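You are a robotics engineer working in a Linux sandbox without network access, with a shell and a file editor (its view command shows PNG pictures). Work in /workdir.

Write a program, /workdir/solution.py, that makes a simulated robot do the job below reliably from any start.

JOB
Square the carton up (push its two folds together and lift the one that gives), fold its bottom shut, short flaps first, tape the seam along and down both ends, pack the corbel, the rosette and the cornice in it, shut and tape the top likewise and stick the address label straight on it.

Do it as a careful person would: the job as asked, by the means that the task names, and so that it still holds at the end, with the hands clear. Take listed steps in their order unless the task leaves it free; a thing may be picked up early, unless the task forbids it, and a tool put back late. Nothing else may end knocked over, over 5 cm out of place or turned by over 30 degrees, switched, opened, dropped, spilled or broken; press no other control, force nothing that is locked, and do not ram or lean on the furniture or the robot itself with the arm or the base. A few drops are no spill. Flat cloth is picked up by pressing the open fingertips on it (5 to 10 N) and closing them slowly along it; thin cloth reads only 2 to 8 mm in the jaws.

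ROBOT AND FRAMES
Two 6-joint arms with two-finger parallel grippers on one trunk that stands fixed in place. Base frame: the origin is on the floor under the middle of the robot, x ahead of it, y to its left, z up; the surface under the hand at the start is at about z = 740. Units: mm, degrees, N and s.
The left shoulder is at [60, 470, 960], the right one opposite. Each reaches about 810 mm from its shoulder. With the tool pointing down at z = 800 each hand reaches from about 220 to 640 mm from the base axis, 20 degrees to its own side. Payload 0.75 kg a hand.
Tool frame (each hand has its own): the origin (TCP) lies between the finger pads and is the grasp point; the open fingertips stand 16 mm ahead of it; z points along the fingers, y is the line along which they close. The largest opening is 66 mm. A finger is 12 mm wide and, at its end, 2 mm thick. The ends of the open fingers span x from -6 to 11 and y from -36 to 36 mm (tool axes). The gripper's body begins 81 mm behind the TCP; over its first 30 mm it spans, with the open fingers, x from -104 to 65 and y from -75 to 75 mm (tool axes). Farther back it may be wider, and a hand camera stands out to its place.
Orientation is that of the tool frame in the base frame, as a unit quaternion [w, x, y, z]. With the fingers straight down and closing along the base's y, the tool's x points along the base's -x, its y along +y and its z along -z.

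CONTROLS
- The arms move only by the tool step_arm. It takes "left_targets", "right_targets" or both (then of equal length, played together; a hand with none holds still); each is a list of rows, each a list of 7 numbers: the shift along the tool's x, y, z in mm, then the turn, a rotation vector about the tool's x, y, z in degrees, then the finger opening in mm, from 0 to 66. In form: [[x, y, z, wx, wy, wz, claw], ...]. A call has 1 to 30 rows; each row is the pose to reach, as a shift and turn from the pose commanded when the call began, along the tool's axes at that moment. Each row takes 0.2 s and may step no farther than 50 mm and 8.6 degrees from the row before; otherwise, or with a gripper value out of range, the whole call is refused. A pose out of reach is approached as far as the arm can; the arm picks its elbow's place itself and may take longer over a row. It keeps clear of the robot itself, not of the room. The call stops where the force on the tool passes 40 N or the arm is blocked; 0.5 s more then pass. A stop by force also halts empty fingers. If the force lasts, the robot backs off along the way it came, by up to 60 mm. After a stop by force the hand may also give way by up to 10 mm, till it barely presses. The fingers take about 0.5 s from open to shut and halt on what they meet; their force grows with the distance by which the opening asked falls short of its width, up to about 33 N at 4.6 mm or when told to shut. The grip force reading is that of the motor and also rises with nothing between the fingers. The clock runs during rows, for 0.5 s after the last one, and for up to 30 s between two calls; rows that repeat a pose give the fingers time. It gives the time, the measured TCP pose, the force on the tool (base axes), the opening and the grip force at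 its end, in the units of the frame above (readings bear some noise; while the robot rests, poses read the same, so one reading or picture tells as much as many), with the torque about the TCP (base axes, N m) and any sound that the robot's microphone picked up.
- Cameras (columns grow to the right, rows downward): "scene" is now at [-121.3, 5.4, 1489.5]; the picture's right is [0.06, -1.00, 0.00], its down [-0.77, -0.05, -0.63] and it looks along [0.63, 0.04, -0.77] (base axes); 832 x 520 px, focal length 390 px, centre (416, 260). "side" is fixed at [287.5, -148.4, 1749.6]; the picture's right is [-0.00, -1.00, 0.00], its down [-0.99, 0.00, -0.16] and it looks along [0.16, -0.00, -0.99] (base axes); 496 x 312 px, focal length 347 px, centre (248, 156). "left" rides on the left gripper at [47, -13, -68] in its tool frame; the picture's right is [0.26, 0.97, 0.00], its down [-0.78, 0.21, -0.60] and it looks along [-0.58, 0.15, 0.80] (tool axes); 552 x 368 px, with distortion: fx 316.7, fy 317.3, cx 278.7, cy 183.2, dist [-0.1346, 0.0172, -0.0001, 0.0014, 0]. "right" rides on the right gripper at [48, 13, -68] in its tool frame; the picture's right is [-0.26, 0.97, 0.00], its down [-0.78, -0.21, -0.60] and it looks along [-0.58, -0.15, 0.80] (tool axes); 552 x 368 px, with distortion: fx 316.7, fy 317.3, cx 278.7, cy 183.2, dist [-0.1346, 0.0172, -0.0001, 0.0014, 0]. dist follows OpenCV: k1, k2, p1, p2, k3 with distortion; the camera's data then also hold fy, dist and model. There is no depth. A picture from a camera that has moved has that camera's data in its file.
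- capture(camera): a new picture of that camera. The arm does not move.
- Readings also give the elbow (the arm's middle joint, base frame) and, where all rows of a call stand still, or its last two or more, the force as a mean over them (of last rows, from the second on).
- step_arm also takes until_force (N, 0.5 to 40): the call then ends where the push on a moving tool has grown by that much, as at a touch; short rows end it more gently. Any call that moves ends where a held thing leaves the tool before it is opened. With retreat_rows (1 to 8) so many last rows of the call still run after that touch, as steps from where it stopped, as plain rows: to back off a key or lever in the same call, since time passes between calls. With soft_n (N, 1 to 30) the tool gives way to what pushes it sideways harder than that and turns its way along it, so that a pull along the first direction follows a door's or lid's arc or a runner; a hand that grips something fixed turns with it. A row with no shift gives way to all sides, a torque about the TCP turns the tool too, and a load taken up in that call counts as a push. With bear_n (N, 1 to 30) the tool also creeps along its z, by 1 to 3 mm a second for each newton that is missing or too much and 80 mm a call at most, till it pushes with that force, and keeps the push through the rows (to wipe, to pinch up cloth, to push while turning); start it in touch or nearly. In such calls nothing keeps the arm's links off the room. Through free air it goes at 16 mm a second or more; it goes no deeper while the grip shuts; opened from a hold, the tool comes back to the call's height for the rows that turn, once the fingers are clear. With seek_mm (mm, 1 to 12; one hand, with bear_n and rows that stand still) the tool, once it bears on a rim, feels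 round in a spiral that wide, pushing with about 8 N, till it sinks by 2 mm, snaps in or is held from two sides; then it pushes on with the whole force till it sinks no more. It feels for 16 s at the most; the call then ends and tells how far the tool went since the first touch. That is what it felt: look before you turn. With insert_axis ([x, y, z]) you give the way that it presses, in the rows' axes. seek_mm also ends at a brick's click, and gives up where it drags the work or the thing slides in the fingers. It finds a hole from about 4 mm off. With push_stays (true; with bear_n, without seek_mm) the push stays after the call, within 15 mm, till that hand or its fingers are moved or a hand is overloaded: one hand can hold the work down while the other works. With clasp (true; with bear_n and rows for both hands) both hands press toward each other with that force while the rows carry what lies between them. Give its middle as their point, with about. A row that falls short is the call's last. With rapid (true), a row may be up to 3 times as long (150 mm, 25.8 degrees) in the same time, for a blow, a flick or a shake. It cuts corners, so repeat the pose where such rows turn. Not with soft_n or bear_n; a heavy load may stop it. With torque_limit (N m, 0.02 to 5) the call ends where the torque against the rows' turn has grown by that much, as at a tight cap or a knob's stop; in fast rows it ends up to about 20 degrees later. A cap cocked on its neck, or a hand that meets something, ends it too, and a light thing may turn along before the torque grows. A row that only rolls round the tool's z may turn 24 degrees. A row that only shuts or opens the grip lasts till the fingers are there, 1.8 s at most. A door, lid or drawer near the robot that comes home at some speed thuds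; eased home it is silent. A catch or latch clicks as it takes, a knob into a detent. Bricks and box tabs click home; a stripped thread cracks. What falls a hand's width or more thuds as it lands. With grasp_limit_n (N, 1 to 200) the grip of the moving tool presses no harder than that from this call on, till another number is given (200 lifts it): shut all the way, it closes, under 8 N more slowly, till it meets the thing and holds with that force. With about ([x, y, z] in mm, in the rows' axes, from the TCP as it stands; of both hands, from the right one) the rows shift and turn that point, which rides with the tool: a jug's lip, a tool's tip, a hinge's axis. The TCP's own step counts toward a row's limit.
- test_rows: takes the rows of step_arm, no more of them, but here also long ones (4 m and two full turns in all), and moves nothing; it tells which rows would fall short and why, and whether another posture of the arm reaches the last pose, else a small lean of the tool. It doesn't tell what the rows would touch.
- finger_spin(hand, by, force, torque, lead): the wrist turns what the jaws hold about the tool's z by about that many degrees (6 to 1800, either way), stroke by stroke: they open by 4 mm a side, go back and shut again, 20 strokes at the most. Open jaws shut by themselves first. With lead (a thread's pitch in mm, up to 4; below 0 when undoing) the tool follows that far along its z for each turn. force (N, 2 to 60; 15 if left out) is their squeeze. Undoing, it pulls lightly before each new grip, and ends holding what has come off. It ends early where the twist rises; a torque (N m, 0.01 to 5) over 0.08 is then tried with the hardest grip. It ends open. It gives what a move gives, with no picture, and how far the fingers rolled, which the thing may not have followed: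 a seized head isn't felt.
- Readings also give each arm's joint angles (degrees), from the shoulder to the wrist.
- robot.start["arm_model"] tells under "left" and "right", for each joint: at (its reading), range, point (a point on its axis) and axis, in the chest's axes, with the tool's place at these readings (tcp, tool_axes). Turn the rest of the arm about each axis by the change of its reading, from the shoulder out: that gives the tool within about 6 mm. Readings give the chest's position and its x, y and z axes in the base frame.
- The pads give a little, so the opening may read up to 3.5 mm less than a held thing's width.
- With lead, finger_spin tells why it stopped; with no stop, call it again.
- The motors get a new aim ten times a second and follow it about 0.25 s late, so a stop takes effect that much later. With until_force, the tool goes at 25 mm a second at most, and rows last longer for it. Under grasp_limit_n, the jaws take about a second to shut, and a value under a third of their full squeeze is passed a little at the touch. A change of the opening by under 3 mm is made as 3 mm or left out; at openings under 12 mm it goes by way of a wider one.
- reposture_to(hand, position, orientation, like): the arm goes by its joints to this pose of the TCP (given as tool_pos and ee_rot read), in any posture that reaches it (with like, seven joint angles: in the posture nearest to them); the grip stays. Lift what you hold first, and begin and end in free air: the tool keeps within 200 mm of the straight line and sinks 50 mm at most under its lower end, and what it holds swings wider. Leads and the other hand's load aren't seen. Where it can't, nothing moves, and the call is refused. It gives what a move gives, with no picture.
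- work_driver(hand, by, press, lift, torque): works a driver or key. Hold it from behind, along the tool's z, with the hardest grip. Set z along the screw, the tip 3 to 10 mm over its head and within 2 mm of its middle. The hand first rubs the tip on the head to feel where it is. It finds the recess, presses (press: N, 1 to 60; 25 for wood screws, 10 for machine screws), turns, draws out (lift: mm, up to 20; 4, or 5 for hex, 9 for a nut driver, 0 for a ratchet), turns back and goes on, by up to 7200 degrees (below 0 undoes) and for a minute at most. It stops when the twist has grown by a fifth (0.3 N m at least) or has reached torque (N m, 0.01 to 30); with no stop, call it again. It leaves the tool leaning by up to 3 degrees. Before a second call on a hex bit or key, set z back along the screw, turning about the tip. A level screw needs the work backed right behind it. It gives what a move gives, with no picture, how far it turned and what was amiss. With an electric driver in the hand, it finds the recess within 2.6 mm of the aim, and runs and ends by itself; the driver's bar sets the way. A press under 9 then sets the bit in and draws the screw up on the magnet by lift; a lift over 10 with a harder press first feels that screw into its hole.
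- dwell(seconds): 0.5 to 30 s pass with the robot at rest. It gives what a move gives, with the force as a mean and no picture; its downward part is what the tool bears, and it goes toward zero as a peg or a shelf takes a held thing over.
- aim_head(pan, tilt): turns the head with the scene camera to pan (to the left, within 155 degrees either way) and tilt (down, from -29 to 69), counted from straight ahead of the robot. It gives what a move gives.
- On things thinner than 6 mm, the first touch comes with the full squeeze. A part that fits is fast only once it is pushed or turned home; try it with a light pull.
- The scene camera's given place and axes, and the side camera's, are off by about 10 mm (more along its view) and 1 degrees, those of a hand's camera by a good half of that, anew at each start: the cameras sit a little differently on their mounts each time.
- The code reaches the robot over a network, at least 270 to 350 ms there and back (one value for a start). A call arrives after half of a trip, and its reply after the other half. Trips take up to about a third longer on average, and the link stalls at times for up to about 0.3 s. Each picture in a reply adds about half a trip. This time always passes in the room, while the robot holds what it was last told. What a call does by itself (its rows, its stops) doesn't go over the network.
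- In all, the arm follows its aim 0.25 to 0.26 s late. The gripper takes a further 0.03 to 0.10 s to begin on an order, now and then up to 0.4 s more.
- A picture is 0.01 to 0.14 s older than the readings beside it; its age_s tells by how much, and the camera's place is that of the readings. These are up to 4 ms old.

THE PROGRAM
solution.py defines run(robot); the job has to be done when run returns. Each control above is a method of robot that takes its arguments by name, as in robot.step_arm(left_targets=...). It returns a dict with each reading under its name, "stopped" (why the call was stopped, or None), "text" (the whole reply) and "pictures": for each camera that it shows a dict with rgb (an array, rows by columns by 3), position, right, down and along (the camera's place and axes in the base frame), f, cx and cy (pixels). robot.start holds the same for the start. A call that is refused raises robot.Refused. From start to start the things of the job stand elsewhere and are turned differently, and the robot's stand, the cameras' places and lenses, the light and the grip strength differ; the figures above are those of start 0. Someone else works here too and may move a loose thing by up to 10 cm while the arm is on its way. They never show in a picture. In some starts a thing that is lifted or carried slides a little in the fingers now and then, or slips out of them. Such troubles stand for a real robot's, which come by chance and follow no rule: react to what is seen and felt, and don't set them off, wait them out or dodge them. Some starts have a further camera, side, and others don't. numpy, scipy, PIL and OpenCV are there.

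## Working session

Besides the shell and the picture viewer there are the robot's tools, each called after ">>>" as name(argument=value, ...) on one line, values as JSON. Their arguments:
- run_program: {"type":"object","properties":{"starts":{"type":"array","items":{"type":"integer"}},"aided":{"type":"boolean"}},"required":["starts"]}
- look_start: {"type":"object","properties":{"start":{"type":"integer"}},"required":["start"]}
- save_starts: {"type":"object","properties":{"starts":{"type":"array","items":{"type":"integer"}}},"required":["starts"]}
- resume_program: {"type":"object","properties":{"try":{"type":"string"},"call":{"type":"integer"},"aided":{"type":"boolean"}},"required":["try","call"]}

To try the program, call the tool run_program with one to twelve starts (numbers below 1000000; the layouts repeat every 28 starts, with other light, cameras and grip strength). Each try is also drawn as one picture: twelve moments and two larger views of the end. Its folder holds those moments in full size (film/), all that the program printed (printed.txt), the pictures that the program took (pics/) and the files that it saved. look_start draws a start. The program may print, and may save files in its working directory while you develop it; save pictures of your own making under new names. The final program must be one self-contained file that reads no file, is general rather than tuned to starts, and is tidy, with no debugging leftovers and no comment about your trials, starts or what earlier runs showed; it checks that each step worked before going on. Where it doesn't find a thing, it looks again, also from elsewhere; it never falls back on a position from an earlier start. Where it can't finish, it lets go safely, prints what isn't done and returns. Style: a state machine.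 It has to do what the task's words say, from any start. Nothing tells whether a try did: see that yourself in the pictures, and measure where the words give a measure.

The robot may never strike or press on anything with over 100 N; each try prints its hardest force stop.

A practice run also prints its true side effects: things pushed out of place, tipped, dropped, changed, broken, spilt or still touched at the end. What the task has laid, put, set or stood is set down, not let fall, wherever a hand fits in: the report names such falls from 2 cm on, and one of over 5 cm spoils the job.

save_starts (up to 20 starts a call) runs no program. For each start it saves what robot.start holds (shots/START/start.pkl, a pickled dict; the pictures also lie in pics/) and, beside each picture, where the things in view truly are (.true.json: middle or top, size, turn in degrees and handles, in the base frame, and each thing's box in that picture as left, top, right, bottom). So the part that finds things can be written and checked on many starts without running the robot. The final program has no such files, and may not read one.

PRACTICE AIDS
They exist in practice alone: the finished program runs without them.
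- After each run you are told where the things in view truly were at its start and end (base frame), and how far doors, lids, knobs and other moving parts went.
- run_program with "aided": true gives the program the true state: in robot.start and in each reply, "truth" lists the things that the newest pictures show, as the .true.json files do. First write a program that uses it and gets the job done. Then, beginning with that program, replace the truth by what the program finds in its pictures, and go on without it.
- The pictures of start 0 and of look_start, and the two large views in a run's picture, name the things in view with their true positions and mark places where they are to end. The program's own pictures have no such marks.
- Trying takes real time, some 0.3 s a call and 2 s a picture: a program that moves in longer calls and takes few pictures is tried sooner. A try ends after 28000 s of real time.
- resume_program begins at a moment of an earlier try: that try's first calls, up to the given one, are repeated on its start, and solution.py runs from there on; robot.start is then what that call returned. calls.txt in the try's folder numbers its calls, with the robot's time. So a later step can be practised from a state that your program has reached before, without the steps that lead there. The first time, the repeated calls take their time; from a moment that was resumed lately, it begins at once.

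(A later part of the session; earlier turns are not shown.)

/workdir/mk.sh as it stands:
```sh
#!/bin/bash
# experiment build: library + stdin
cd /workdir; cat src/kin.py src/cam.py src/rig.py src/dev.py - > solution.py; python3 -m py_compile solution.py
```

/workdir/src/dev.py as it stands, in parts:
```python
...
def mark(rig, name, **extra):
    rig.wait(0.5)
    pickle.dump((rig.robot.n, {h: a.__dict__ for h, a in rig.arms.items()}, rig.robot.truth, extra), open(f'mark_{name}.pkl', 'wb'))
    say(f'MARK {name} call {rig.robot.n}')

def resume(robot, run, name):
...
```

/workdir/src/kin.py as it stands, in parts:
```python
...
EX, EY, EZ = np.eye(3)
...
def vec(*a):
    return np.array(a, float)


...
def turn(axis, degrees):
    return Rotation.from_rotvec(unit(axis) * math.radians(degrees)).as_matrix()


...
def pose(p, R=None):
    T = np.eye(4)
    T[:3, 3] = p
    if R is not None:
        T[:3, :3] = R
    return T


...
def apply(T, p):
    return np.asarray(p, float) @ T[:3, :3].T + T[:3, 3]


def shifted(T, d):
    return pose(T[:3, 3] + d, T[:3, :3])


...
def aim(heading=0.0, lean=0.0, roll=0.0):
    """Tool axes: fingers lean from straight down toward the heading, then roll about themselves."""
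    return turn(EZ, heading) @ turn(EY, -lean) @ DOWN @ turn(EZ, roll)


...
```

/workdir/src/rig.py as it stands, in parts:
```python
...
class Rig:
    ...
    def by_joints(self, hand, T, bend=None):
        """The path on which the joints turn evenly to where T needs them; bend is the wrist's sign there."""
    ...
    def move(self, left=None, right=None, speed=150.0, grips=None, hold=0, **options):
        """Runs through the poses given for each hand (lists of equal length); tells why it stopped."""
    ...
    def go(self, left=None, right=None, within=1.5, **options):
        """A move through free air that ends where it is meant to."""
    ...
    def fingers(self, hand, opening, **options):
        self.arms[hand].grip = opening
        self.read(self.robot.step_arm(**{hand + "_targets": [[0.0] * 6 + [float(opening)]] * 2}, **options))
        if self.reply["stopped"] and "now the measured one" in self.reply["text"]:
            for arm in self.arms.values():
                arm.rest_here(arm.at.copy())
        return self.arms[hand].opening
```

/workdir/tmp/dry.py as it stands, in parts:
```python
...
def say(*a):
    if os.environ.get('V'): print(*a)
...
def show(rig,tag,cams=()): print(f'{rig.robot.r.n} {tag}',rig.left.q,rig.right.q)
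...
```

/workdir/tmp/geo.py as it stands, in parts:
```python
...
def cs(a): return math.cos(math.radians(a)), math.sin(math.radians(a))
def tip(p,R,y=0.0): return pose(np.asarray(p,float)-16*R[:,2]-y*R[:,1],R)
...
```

View /workdir/tmp/m1.png

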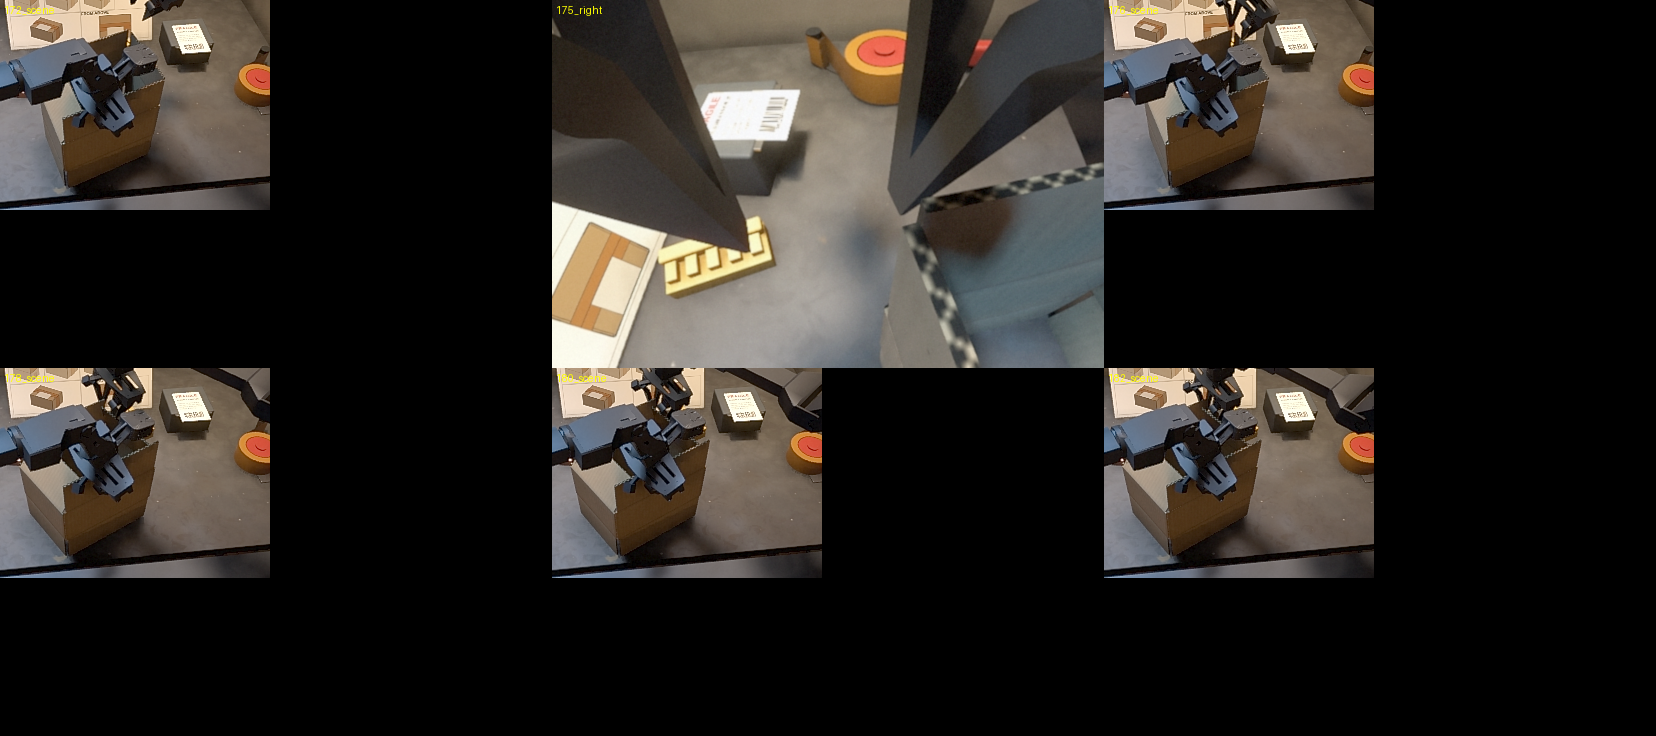

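```bash
cd /workdir
cat > tmp/run.py <<'E'
def run(robot):
    rig,x=resume(robot,'025','down'); L,R=rig.left,rig.right
    rig.go(rig.by_joints('left',tip([300,200,1060],aim(-60,20)),1),grips={'left':66})
    h=-65; K=pose(vec(378,-85,740),turn(EZ,h)); Z=172
    def kp(s,n,z,hd,lean,roll,y=0): return tip(apply(K,vec(s,n,Z+z)),aim(h+hd,lean,roll),y)
    def kv(*a): return K[:3,:3]@vec(*a)
    def arc(b,r,off):
        c,s=cs(b); return r*s-off*c, r*c+off*s
    def hold(a,up): c,s=cs(a); return kp(76.5*c,76.5*s,-10+up,a,0,-90)
    rig.go(right=[shifted(R.want,vec(0,0,12)),hold(90,12)],speed=60); rig.move(right=hold(90,-1),speed=30)
    def lv(d,z): return kp(-105+d,-25,z,0,15,90)
    def near(b,r,off):
        d,z=arc(b,r,off); return lv(d-34,z-13)
    def crease(sq):
        rig.go(near(0,50,28)); show(rig,'over',('left','scene'))
        for bs in ((15,30,45),(60,75,90)):
            c,s=cs(bs[-1]); L.push=kv(c,0,-s)*2.5; R.push=kv(-sq,0,0)
            rig.move([near(b,46,3) for b in bs],R.want,speed=60); show(rig,f'near{bs[-1]}')
        L.push=vec(0,0,-2); R.push=vec(0,0,0)
        rig.move(lv(9,-35),R.want,speed=50); rig.fingers('left',16); show(rig,'creased'); say(L.opening)
        L.push=vec(0,0,0); rig.fingers('left',66); rig.move([lv(9,-35),lv(9,15),lv(-50,60),lv(-75,70)],speed=100); show(rig,'short')
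    rig.go(rig.by_joints('left',near(0,70,45)))
    crease(2)
    rig.go(right=[hold(90,12)]+[hold(a,12) for a in np.linspace(90,-90,25)[1:]],speed=120); rig.move(right=hold(-90,-1),speed=30); show(rig,'turned')
    crease(1)
    mark(rig,'short',K=K,h=h)
    def ll(n,z,s=-60): return kp(s,n,z,0,32,0)
    def first(b,r,off):
        d,z=arc(b,r,off); return ll(75-d,z)
    rig.go(rig.by_joints('left',ll(115,70,-150)),grips={'left':0})
    rig.go(first(0,55,35)); show(rig,'first0')
    for bs in ((0,15,30),(45,60),(75,90)):
        c,s=cs(bs[1]); L.push=kv(0,-c,-s)*2.8
        rig.move([first(b,48,3+5*cs(b)[0]) for b in bs],speed=60); show(rig,f'first{bs[-1]}')
    L.push=vec(0,0,-10); rig.move(L.want,hold=2); show(rig,'press',('left','scene'))
    mark(rig,'first',K=K,h=h)
    R.push=vec(0,0,0); rig.fingers('right',50)
    def rv(n,z,s=60): return kp(s,n,z,-90,0,-90)
    def second(b,r,off):
        d,z=arc(b,r,off); return rv(-75+d+25,z)
    rig.move(right=[rv(-76,50,40),second(0,52,12)],speed=80)
    for bs in ((15,30),(45,60),(75,90)):
        c,s=cs(bs[1]); R.push=kv(0,c,-s)*2.8
        rig.move(right=[second(b,50,3) for b in bs],speed=60); show(rig,f'second{bs[1]}')
    R.push=vec(0,0,-8); rig.move(right=R.want,hold=2)
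    L.push=vec(0,0,0); rig.move(ll(15,18),speed=60); rig.go(ll(0,15),grips={'left':56}); L.push=vec(0,0,-10); rig.move(ll(0,3),speed=30,hold=1)
    R.push=vec(0,0,0)
    rig.go(right=shifted(R.want,kv(30,0,60))); rig.go(right=rig.by_joints('right',tip([400,-400,1000],aim(10,0))))
    show(rig,'shut',('left','scene'))
    mark(rig,'shut')
E
./mk.sh < tmp/run.py; python3 tmp/dry.py 025 down
```

```text
  call 1: left q5 [ 36.9 -16.9 113.2 -89.4   2.5  74.1]
6 over [ 61.   13.2  92.5   1.2  59.4 -94.4] [ 47.1  50.5  37.2  -0.   92.3 -67.9]
  call 7: hands (12, 'cam', 'mount')
7 near45 [ 61.5  24.9  77.5   1.   62.6 -93.8] [ 47.1  50.5  37.2  -0.   92.3 -67.9]
  call 8: hands (12, 'cam', 'mount')
8 near90 [ 61.6  29.6  76.    1.   59.4 -93.8] [ 47.1  50.5  37.2  -0.   92.3 -67.9]
  call 9: hands (13, 'cam', 'mount')
10 creased [ 61.6  30.6  79.3   1.1  55.1 -93.9] [ 47.1  50.5  37.2  -0.   92.3 -67.9]
  call 12: hands (13, 'cam', 'mount')
12 short [ 60.9   9.3  91.4   1.2  64.3 -94.5] [ 47.1  50.5  37.2  -0.   92.3 -67.9]
15 turned [ 60.9   9.3  91.4   1.2  64.3 -94.5] [ 54.8  18.5  92.8  -0.   68.7 119.8]
16 over [ 61.   13.2  92.5   1.2  59.4 -94.4] [ 54.8  18.5  92.8  -0.   68.7 119.8]
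  call 17: hands (8, 'fing64', 'cam')
17 near45 [ 61.5  24.9  77.5   1.   62.6 -93.8] [ 54.8  18.5  92.8  -0.   68.7 119.8]
  call 18: hands (-3, 'fing80', 'cam')
18 near90 [ 61.6  29.6  76.    1.   59.4 -93.8] [ 54.8  18.5  92.8  -0.   68.7 119.8]
  call 19: hands (-3, 'fing80', 'cam')
  call 20: hands (1, 'rail', 'cam')
20 creased [ 61.6  30.6  79.3   1.1  55.1 -93.9] [ 54.8  18.5  92.8  -0.   68.7 119.8]
  call 21: hands (-1, 'fing80', 'cam')
  call 22: hands (-4, 'fing64', 'cam')
22 short [ 60.9   9.3  91.4   1.2  64.3 -94.5] [ 54.8  18.5  92.8  -0.   68.7 119.8]
25 first0 [ 45.5  28.2  70.6  13.1  51.4 -24.9] [ 54.8  18.5  92.8  -0.   68.7 119.8]
26 first30 [ 51.5  25.5  77.    9.8  46.7 -18.2] [ 54.8  18.5  92.8  -0.   68.7 119.8]
27 first60 [ 54.   25.4  80.3   8.5  43.  -15.6] [ 54.8  18.5  92.8  -0.   68.7 119.8]
28 first90 [ 55.1  26.7  83.4   8.4  38.6 -15. ] [ 54.8  18.5  92.8  -0.   68.7 119.8]
29 press [ 55.1  26.7  83.5   8.3  38.7 -15. ] [ 54.8  18.5  92.8  -0.   68.7 119.8]
33 second30 [ 55.1  26.7  83.5   8.3  38.7 -15. ] [ 45.1  19.1  80.7  -0.   80.2 110.1]
34 second60 [ 55.1  26.7  83.5   8.3  38.7 -15. ] [ 44.2  23.4  77.4   0.   79.2 109.2]
35 second90 [ 55.1  26.7  83.5   8.3  38.7 -15. ] [ 43.9  26.   78.    0.   76.  108.9]
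41 shut [ 58.4  26.   84.7   5.7  37.8 -10.1] [ 11.6  -1.8 100.6  -0.   81.2   1.6]
time 94
```

```bash
cd /workdir && ls && wc -l src/*.py tmp/run.py
```

```text
__pycache__
mk.sh
pics
runs
shots
solution.py
src
start0
tmp
v.sh
   36 src/cam.py
   98 src/dev.py
  146 src/kin.py
  224 src/rig.py
   50 tmp/run.py
  554 total
```

```bash
cd /workdir && cat src/kin.py src/cam.py src/rig.py src/dev.py
```

```text
import math

import cv2
import numpy as np
from scipy.spatial.transform import Rotation

EX, EY, EZ = np.eye(3)
DOWN = np.diag([-1.0, 1.0, -1.0])
SIDE = {"left": 1.0, "right": -1.0}
UPPER, FORE, HAND = math.hypot(300.0, 60.0), 300.0, 199.7
CRANK = math.atan2(60.0, 300.0)
LIMITS = np.array([[-175, 175], [-104, 70], [2, 178], [-175, 175], [-105, 126], [-175, 175]], float)


def vec(*a):
    return np.array(a, float)


def unit(v):
    return np.asarray(v, float) / np.linalg.norm(v)


def turn(axis, degrees):
    return Rotation.from_rotvec(unit(axis) * math.radians(degrees)).as_matrix()


def rotvec(R):
    return np.degrees(Rotation.from_matrix(R).as_rotvec())


def from_rotvec(w):
    return Rotation.from_rotvec(np.radians(w)).as_matrix()


def pose(p, R=None):
    T = np.eye(4)
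    T[:3, 3] = p
    if R is not None:
        T[:3, :3] = R
    return T


def inv(T):
    return pose(-T[:3, :3].T @ T[:3, 3], T[:3, :3].T)


def apply(T, p):
    return np.asarray(p, float) @ T[:3, :3].T + T[:3, 3]


def shifted(T, d):
    return pose(T[:3, 3] + d, T[:3, :3])


def blend(A, B, s):
    w = rotvec(A[:3, :3].T @ B[:3, :3])
    return pose(A[:3, 3] * (1 - s) + B[:3, 3] * s, A[:3, :3] @ from_rotvec(w * s))


def gap(A, B):
    return np.linalg.norm(A[:3, 3] - B[:3, 3]), np.linalg.norm(rotvec(A[:3, :3].T @ B[:3, :3]))


def wrap(a, period=360.0):
    return (a + period / 2) % period - period / 2


def aim(heading=0.0, lean=0.0, roll=0.0):
    """Tool axes: fingers lean from straight down toward the heading, then roll about themselves."""
    return turn(EZ, heading) @ turn(EY, -lean) @ DOWN @ turn(EZ, roll)


def quat(R):
    x, y, z, w = Rotation.from_matrix(R).as_quat()
    return [float(w), float(x), float(y), float(z)]


def from_quat(q):
    return Rotation.from_quat([q[1], q[2], q[3], q[0]]).as_matrix()


def forward(hand, q):
    """The tool's pose, and a point and the axis of each joint."""
    s = SIDE[hand]
    shoulder = vec(60.0, 470.0 * s, 960.0)
    R1 = turn(EZ, -s * q[0])
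    a = math.radians(q[1]) + CRANK
    elbow = shoulder + R1 @ vec(math.sin(a), 0, math.cos(a)) * UPPER
    R3 = R1 @ turn(EY, q[1] + q[2] - 90.0)
    wrist = elbow + R3[:, 0] * FORE
    R4 = R3 @ turn(EX, -s * q[3])
    R5 = R4 @ turn(EY, q[4])
    R6 = R5 @ turn(EX, -s * q[5]) @ turn(EY, 90.0)
    points = np.array([shoulder, shoulder, elbow, wrist, wrist, wrist])
    axes = np.array([-s * EZ, R1[:, 1], R1[:, 1], -s * R3[:, 0], R4[:, 1], -s * R5[:, 0]])
    return pose(wrist + R6[:, 2] * HAND, R6), points, axes


def jacobian(hand, q):
    T, points, axes = forward(hand, q)
    return np.vstack([np.cross(axes, T[:3, 3] - points).T / 1000.0, axes.T])


def inverse(hand, T, near=None):
    """Joint angles for a pose, with the wrist nearest to the given ones; None out of reach."""
    s = SIDE[hand]
    w = T[:3, 3] - T[:3, 2] * HAND - vec(60.0, 470.0 * s, 960.0)
    r, d = math.hypot(w[0], w[1]), np.linalg.norm(w)
    if not 30.0 < d < UPPER + FORE - 0.5:
        return None
    q0 = -s * math.degrees(math.atan2(w[1], w[0]))
    q1 = math.degrees(math.atan2(r, w[2]) - math.acos((UPPER ** 2 + d * d - FORE ** 2) / (2 * UPPER * d)) - CRANK)
    q2 = math.degrees(math.acos((d * d - UPPER ** 2 - FORE ** 2) / (2 * UPPER * FORE)) + CRANK)
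    M = (turn(EZ, -s * q0) @ turn(EY, q1 + q2 - 90.0)).T @ T[:3, :3] @ turn(EY, -90.0)
    b = math.degrees(math.acos(np.clip(M[0, 0], -1, 1)))
    a, c = math.degrees(math.atan2(M[1, 0], -M[2, 0])), math.degrees(math.atan2(M[0, 1], M[0, 2]))
    options = [vec(q0, q1, q2, -s * a, b, -s * c), vec(q0, q1, q2, wrap(-s * a + 180), -b, wrap(-s * c + 180))]
    if near is None:
        return min(options, key=lambda q: abs(q[3]) + 0.5 * abs(q[5]))
    for q in options:
        q[[3, 5]] = near[[3, 5]] + wrap(q[[3, 5]] - near[[3, 5]])
    return min(options, key=lambda q: np.abs(q - near).sum())


def posture(hand, T, bend):
    """Joint angles for a pose with the wrist bent down (1) or up (-1)."""
    q = inverse(hand, T)
    if q is not None and q[4] * bend < 0:
        q[3:] = wrap(q[3] + 180), -q[4], wrap(q[5] + 180)
    return q


def margin(q):
    """Degrees by which the joints stay inside their ranges."""
    return -90.0 if q is None else float(min((q - LIMITS[:, 0]).min(), (LIMITS[:, 1] - q).min()))


def follow(hand, path, q):
    """The least margin along a path that begins near the joint angles q, and the angles at its end."""
    least = 180.0
    for T in path:
        last, q = q, inverse(hand, T, q)
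        if q is None or (last is not None and np.abs(q - last).max() > 60):
            return -90.0, last
        least = min(least, margin(q))
    return least, q


class Camera:
    """A picture with the place and the lens of its camera."""

    def __init__(self, shot):
        self.rgb = np.ascontiguousarray(shot["rgb"])
        axes = np.array([shot["right"], shot["down"], shot["along"]], float).T
        self.T = pose(shot["position"], Rotation.from_matrix(axes).as_matrix())
        self.f = vec(shot["f"], shot.get("fy", shot["f"]))
        self.c = vec(shot["cx"], shot["cy"])
        self.dist = np.array(shot.get("dist", np.zeros(5)), float)

    def project(self, points):
        p = apply(inv(self.T), points)
        n = p[..., :2] / np.maximum(p[..., 2:], 1e-3)
        k1, k2, p1, p2, k3 = self.dist
        x, y = n[..., 0], n[..., 1]
        r2 = np.minimum(x * x + y * y, 3.0)
        radial = 1 + r2 * (k1 + r2 * (k2 + r2 * k3))
        u = x * radial + 2 * p1 * x * y + p2 * (r2 + 2 * x * x)
        v = y * radial + p1 * (r2 + 2 * y * y) + 2 * p2 * x * y
        return np.stack([u, v], -1) * self.f + self.c - 0.5

    def rays(self, pixels):
        K = np.array([[self.f[0], 0, self.c[0]], [0, self.f[1], self.c[1]], [0, 0, 1]])
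        n = cv2.undistortPoints(np.asarray(pixels, float).reshape(-1, 1, 2) + 0.5, K, self.dist)[:, 0]
        return np.c_[n, np.ones(len(n))] @ self.T[:3, :3].T

    def on_level(self, pixels, z):
        d = self.rays(pixels)
        return self.T[:3, 3] + d * ((z - self.T[2, 3]) / d[:, 2])[:, None]

    def sample(self, points, image=None):
        uv = self.project(points).astype(np.float32)
        return cv2.remap(self.rgb if image is None else image, uv[..., 0], uv[..., 1], cv2.INTER_LINEAR)


SAG = vec(0.0, 1.8, 1.2, 2.5, 1.8, 0.0)
FRICTION = vec(0.12, 0.55, 0.55, 0.25, 0.3, 0.2)
STIFFNESS = np.radians(vec(75.0, 130.0, 160.0, 30.0, 60.0, 20.0))


class Trouble(Exception):
    """A step did not work."""


class Arm:
    """One arm: where it is meant to be, what it was told, where it reads, and how its joints give."""

    def __init__(self, hand):
        self.hand = hand
        self.play, self.run, self.nudge = np.zeros(6), np.zeros(6), np.zeros(6)
        self.give = np.c_[SAG, FRICTION, np.zeros((6, 2))]
        self.doubt = np.array([np.diag([(0.3 * s) ** 2, (0.5 * f) ** 2, (0.4 * s) ** 2, 0.04])
                               for s, f in zip(SAG, FRICTION)])
        self.grip, self.load, self.push = 66.0, 0.0, np.zeros(3)
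        self.at = self.told = self.want = self.q = self.q_want = None
        self.force = self.moment = self.opening = self.squeeze = None

    def read(self, reply):
        h = self.hand
        self.at = pose(reply[h + "_tool_pos"], from_quat(reply[h + "_ee_rot"]))
        self.q = np.delete(np.array(reply[h + "_joint angles"], float), 2)
        q = inverse(h, self.at, self.q)
        if q is not None and np.abs(q - self.q).max() < 1.0:
            self.q = q
        self.force, self.moment = np.array(reply[h + "_ft_force"]), np.array(reply[h + "_moment"])
        self.opening, self.squeeze = reply[h + "_opening"], reply[h + "_grasp_force"]

    def rest_here(self, told, exact=False):
        self.told, self.want, self.q_want = told, self.at.copy(), self.q.copy()
        self.play[:] = self.run[:] = 0
        self.keep_order()
        if not exact:
            self.doubt[:, 3, 3] += (FRICTION + 0.1) ** 2

    def terms(self, q):
        lever = -jacobian(self.hand, q)[2]
        return np.c_[lever, -self.play, lever * self.load, np.ones(6)]

    def lead(self, q):
        """By how much each joint's command has to differ from its angle."""
        return self.push @ jacobian(self.hand, q)[:3] / STIFFNESS - (self.terms(q) * self.give).sum(1)

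    def keep_order(self, change=0.0):
        q = inverse(self.hand, self.told, self.q_want)
        if q is not None:
            self.nudge = np.clip(q + change - self.q_want - self.lead(self.q_want), -3, 3)

    def order(self, T):
        """The command that makes the soft joints come to rest at T."""
        q = inverse(self.hand, T, self.q_want)
        if margin(q) < 0:
            raise Trouble(f"the {self.hand} hand cannot reach {np.round(T[:3, 3])}")
        dq = q - self.q_want
        self.play = np.clip(self.play + dq / 0.2, -1, 1)
        self.run = np.where(dq * self.run >= 0, self.run + dq, dq)
        self.nudge *= math.exp(-np.abs(dq[:3]).max() / 1.5 - np.abs(dq[3:]).max() / 4.0)
        self.want, self.q_want = T, q
        return forward(self.hand, q + self.lead(q) + self.nudge)[0]

    def learn(self):
        """After a move through free air: a Kalman step on each joint's sag and friction."""
        q = inverse(self.hand, self.told, self.q)
        if q is None:
            return
        for j, x in enumerate(self.terms(self.q_want)):
            if abs(self.run[j]) > 1.0:
                P = self.doubt[j]
                P[3, 3] += 0.01
                gain = P @ x / (x @ P @ x + (0.03 if j < 3 else 0.1))
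                self.give[j] += gain * np.clip(self.q[j] - q[j] - x @ self.give[j], -1.5, 1.5)
                P -= np.outer(gain, x @ P)
        self.give[:, 1] = np.clip(self.give[:, 1], 0.3 * FRICTION, 2.5 * FRICTION)
        self.run[:] = 0
        self.keep_order()

    def trim(self):
        """Changes the command by the distance between the wanted and the read pose."""
        error = self.q_want - self.q
        error[np.abs(error) < 0.08] = 0
        play = np.where((error * self.play > 0.5 * np.abs(error)) | (error == 0), self.play, 0.7 * np.sign(error))
        change = 0.9 * error + self.give[:, 1] * (play - self.play)
        self.play = play
        self.keep_order(change)


class Rig:
    """Moves both arms along paths of base-frame poses."""

    def __init__(self, robot):
        self.robot = robot
        self.left, self.right = Arm("left"), Arm("right")
        self.arms = {"left": self.left, "right": self.right}
        self.clock = 0.0
        self.read(robot.start)
        for arm in self.arms.values():
            arm.rest_here(arm.at.copy())

    def read(self, reply):
        for arm in self.arms.values():
            arm.read(reply)
        self.clock, self.reply = reply["clock"], reply

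    def look(self, camera):
        return Camera(self.robot.capture(camera=camera)["pictures"][camera])

    def wait(self, seconds):
        self.read(self.robot.dwell(seconds=seconds))

    def swing(self, hand, T, like=None):
        """Goes to T by the joints, through free air."""
        arm = self.arms[hand]
        q = inverse(hand, T, like)
        if q is None:
            raise Trouble(f"the {hand} hand cannot reach {np.round(T[:3, 3])}")
        self.read(self.robot.reposture_to(hand=hand, position=T[:3, 3].tolist(), orientation=quat(T[:3, :3]),
                                          like=np.insert(q, 2, 0.0).tolist()))
        arm.rest_here(T, exact=True)
        arm.give[:, 3], arm.doubt[:, 3, :], arm.doubt[:, :, 3] = 0, 0, 0
        arm.doubt[:, 3, 3] = 0.04
        arm.keep_order()

    def by_joints(self, hand, T, bend=None):
        """The path on which the joints turn evenly to where T needs them; bend is the wrist's sign there."""
        start = self.arms[hand].q_want
        end = posture(hand, T, bend or np.sign(start[4]))
        if margin(end) < 0:
            raise Trouble(f"the {hand} hand cannot reach {np.round(T[:3, 3])}")
        stations = [start, end]
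        if start[4] * end[4] < 0:
            middle = start + (end - start) * start[4] / (start[4] - end[4])
            stations[1:1] = [np.r_[middle[:4], 17.5 * np.sign(q[4]), middle[5]] for q in (start, end)]
        path = []
        for a, b in zip(stations, stations[1:]):
            n = math.ceil(np.abs((b - a) * vec(2, 2, 1.5, 1, 1, 1)).max() / 5.01)
            path += [forward(hand, a + (b - a) * s)[0] for s in np.linspace(0, 1, n + 1)[1:]]
        return path

    def move(self, left=None, right=None, speed=150.0, grips=None, hold=0, **options):
        """Runs through the poses given for each hand (lists of equal length); tells why it stopped."""
        paths = {h: [p] if isinstance(p, np.ndarray) else list(p)
                 for h, p in (("left", left), ("right", right)) if p is not None}
        for h, g in (grips or {}).items():
            self.arms[h].grip = g
        step, twist = min(speed * 0.2, 36.0), min(max(speed * 0.045, 2.0), 6.0)
        rows = {h: [] for h in paths}
        for k in range(max(len(p) for p in paths.values())):
            legs = {h: (p[min(k, len(p)) - 1] if k else self.arms[h].want, p[min(k, len(p) - 1)])
                    for h, p in paths.items()}
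            n = max(1, math.ceil(max(max(d / step, a / twist) for d, a in (gap(*leg) for leg in legs.values()))))
            for h, leg in legs.items():
                rows[h] += [blend(*leg, (i + 1) / n) for i in range(n)]
        for h in rows:
            rows[h] += rows[h][-1:] * hold
        count = len(next(iter(rows.values())))
        size = math.ceil(count / math.ceil(count / 28))
        for i in range(0, count, size):
            stop = self.send({h: r[i:i + size] for h, r in rows.items()}, options)
            if stop:
                return stop
        return None

    def send(self, rows, options):
        orders = {h: [self.arms[h].order(T) for T in r] for h, r in rows.items()}
        jumps = [gap(self.arms[h].told, o[0]) for h, o in orders.items()]
        extra = math.ceil(max(max(d / 48.0, a / 8.3) for d, a in jumps)) - 1
        targets = {}
        for h, o in orders.items():
            arm = self.arms[h]
            o[:0] = [blend(arm.told, o[0], (i + 1) / (extra + 1)) for i in range(extra)]
            steps = [inv(arm.told) @ T for T in o]
            targets[h + "_targets"] = [[*D[:3, 3].tolist(), *rotvec(D[:3, :3]).tolist(), float(arm.grip)] for D in steps]
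        self.read(self.robot.step_arm(**targets, **options))
        stop = self.reply["stopped"]
        for h, o in orders.items():
            arm = self.arms[h]
            if h + " hand out of reach" in self.reply["text"]:
                stop = stop or "out of reach"
                arm.rest_here(forward(h, arm.q + arm.lead(arm.q))[0])
            elif not self.reply["stopped"] and "bear_n" not in options:
                arm.told = o[-1]
            elif stop and "row's line" in self.reply["text"]:
                line = [blend(A, B, s) for A, B in zip([arm.told] + o, o) for s in np.linspace(0, 1, 6)]
                arm.rest_here(min(line, key=lambda T: np.dot(gap(T, arm.at), (1.0, 0.5))))
            else:
                arm.rest_here(arm.at.copy())
        if stop and "now the measured one" in self.reply["text"]:
            for arm in self.arms.values():
                arm.rest_here(arm.at.copy())
        return stop

    def settle(self, *hands, within=1.5, rounds=3):
        """Trims the commands till the hands read where they are meant to be."""
        for _ in range(rounds):
            off = [h for h in hands if np.dot(gap(self.arms[h].at, self.arms[h].want), (1.0, 1.0)) > within + 0.5]
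            if not off:
                return
            for h in off:
                self.arms[h].trim()
            self.send({h: [self.arms[h].want] * 2 for h in off}, {})

    def go(self, left=None, right=None, within=1.5, **options):
        """A move through free air that ends where it is meant to."""
        stop = self.move(left, right, **options)
        if not stop:
            hands = [h for h, p in (("left", left), ("right", right)) if p is not None]
            for h in hands:
                self.arms[h].learn()
            self.settle(*hands, within=within)
        return stop

    def fingers(self, hand, opening, **options):
        self.arms[hand].grip = opening
        self.read(self.robot.step_arm(**{hand + "_targets": [[0.0] * 6 + [float(opening)]] * 2}, **options))
        if self.reply["stopped"] and "now the measured one" in self.reply["text"]:
            for arm in self.arms.values():
                arm.rest_here(arm.at.copy())
        return self.arms[hand].opening


import pickle, os, time, sys
np.set_printoptions(precision=1, suppress=True, linewidth=200)
_LOG = open('log.txt', 'w')
def say(*a):
    print(*a, file=_LOG, flush=True)

class Spy:
    """Counts calls and keeps the newest truth."""
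    def __init__(self, robot, n=0):
        self.r, self.n, self.start, self.Refused = robot, n, robot.start, robot.Refused
        self.truth = {}
        self.note(robot.start)
    def note(self, rep):
        for t in rep.get('truth') or []:
            self.truth[t['name']] = dict(t, n=self.n)
    def __getattr__(self, name):
        def f(**kw):
            self.n += 1
            rep = getattr(self.r, name)(**kw)
            self.note(rep)
            if rep.get('stopped'): say('   STOP', self.n, [l for l in rep['text'].split('\n') if 'stopped' in l])
            for l in rep['text'].split('\n'):
                if 'sound' in l or 'heard' in l or 'short' in l: say('   ', self.n, l[:500])
            return rep
        return f

def carton_state(spy):
    t = spy.truth
    c = t.get('carton', {})
    s = f"c{[int(v) for v in c.get('centre',[])]} y{c.get('yaw')} t{c.get('tilt')}{'' if c.get('n')==spy.n else '?'} "
    for w in ('left', 'back', 'right'):
        k = f'carton {w} wall'
        if k in t: s += f"{w[0].upper()}={t[k]['now']:.0f}{'' if t[k]['n']==spy.n else '?'} "
    for e in ('bottom', 'top'):
        s += e[0] + '['
        for w in ('left', 'right', 'front', 'back'):
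            k = f'carton {w} {e} flap'
            s += (f"{t[k]['now']:.0f}{'' if t[k]['n']==spy.n else '?'} " if k in t else '- ')
        s += '] '
    return s

def show(rig, tag, cams=('scene',)):
    for c in cams: rig.look(c)
    say(f'#{rig.robot.n} {tag}:', carton_state(rig.robot), '|', *[f"{h[0]} e{(a.at[:3,3]-a.want[:3,3]).round().astype(int)} F{a.force.round().astype(int)}" for h, a in rig.arms.items()])

def mark(rig, name, **extra):
    rig.wait(0.5)
    pickle.dump((rig.robot.n, {h: a.__dict__ for h, a in rig.arms.items()}, rig.robot.truth, extra), open(f'mark_{name}.pkl', 'wb'))
    say(f'MARK {name} call {rig.robot.n}')

def resume(robot, run, name):
    import glob
    n, arms, truth, extra = pickle.load(open(glob.glob(f'/workdir/runs/{run}*/mark_{name}.pkl')[0], 'rb'))
    rig = Rig(Spy(robot, n))
    rig.robot.truth = {**truth, **rig.robot.truth}
    for h, d in arms.items():
        assert gap(d['at'], rig.arms[h].at)[0] < 3
        rig.arms[h].__dict__.update(d)
    return rig, extra

def tip(p, R, y=0.0):
    """The pose that has the fingertips at p."""
    return pose(np.asarray(p, float) - 16.0 * R[:, 2] - y * R[:, 1], R)
def cs(a):
    return math.cos(math.radians(a)), math.sin(math.radians(a))
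JLOG = []
_send = Rig.send
def send_logged(self, rows, options):
    stop = _send(self, rows, options)
    for h in rows:
        a = self.arms[h]
        JLOG.append(dict(n=self.robot.n, h=h, qw=a.q_want.copy(), qc=inverse(h, a.told, a.q), q=inverse(h, a.at, a.q), play=a.play.copy(), bias=a.give[:,1].copy(), F=a.force, M=a.moment, e=a.at[:3,3]-a.want[:3,3], stop=stop, t=self.clock, load=a.load))
    pickle.dump(JLOG, open('jlog.pkl', 'wb'))
    return stop
Rig.send = send_logged

def frame(rig, name='carton'):
    t = rig.robot.truth[name]
    return pose([*t['centre'][:2], 740.0], turn(EZ, t['yaw'] + 90)), t['yaw'] + 90
def tips(arm):
    return arm.at[:3, 3] + 16 * arm.at[:3, 2]
def fresh(robot, n):
    rig = Rig(Spy(robot, n))
    for a in rig.arms.values(): a.grip = round(a.opening)
    return rig
def stood_frame(rig):
    """x: along the seam to the far right end, y: across to the left; origin on the table."""
    t = rig.robot.truth
    F, B = vec(*t['carton']['centre']), vec(*t['carton back wall']['centre'])
    h = wrap(t['carton']['yaw'] + 45, 180) - 45
    return pose([*((F + B) / 2)[:2], 740.0], turn(EZ, h)), h
def stood2(rig):
    t = rig.robot.truth
    F, B = vec(*t['carton']['centre']), vec(*t['carton back wall']['centre'])
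    h = wrap(t['carton']['yaw'] + 65, 180) - 65
    return pose([*((F + B) / 2)[:2], 740.0], turn(EZ, h)), h
```

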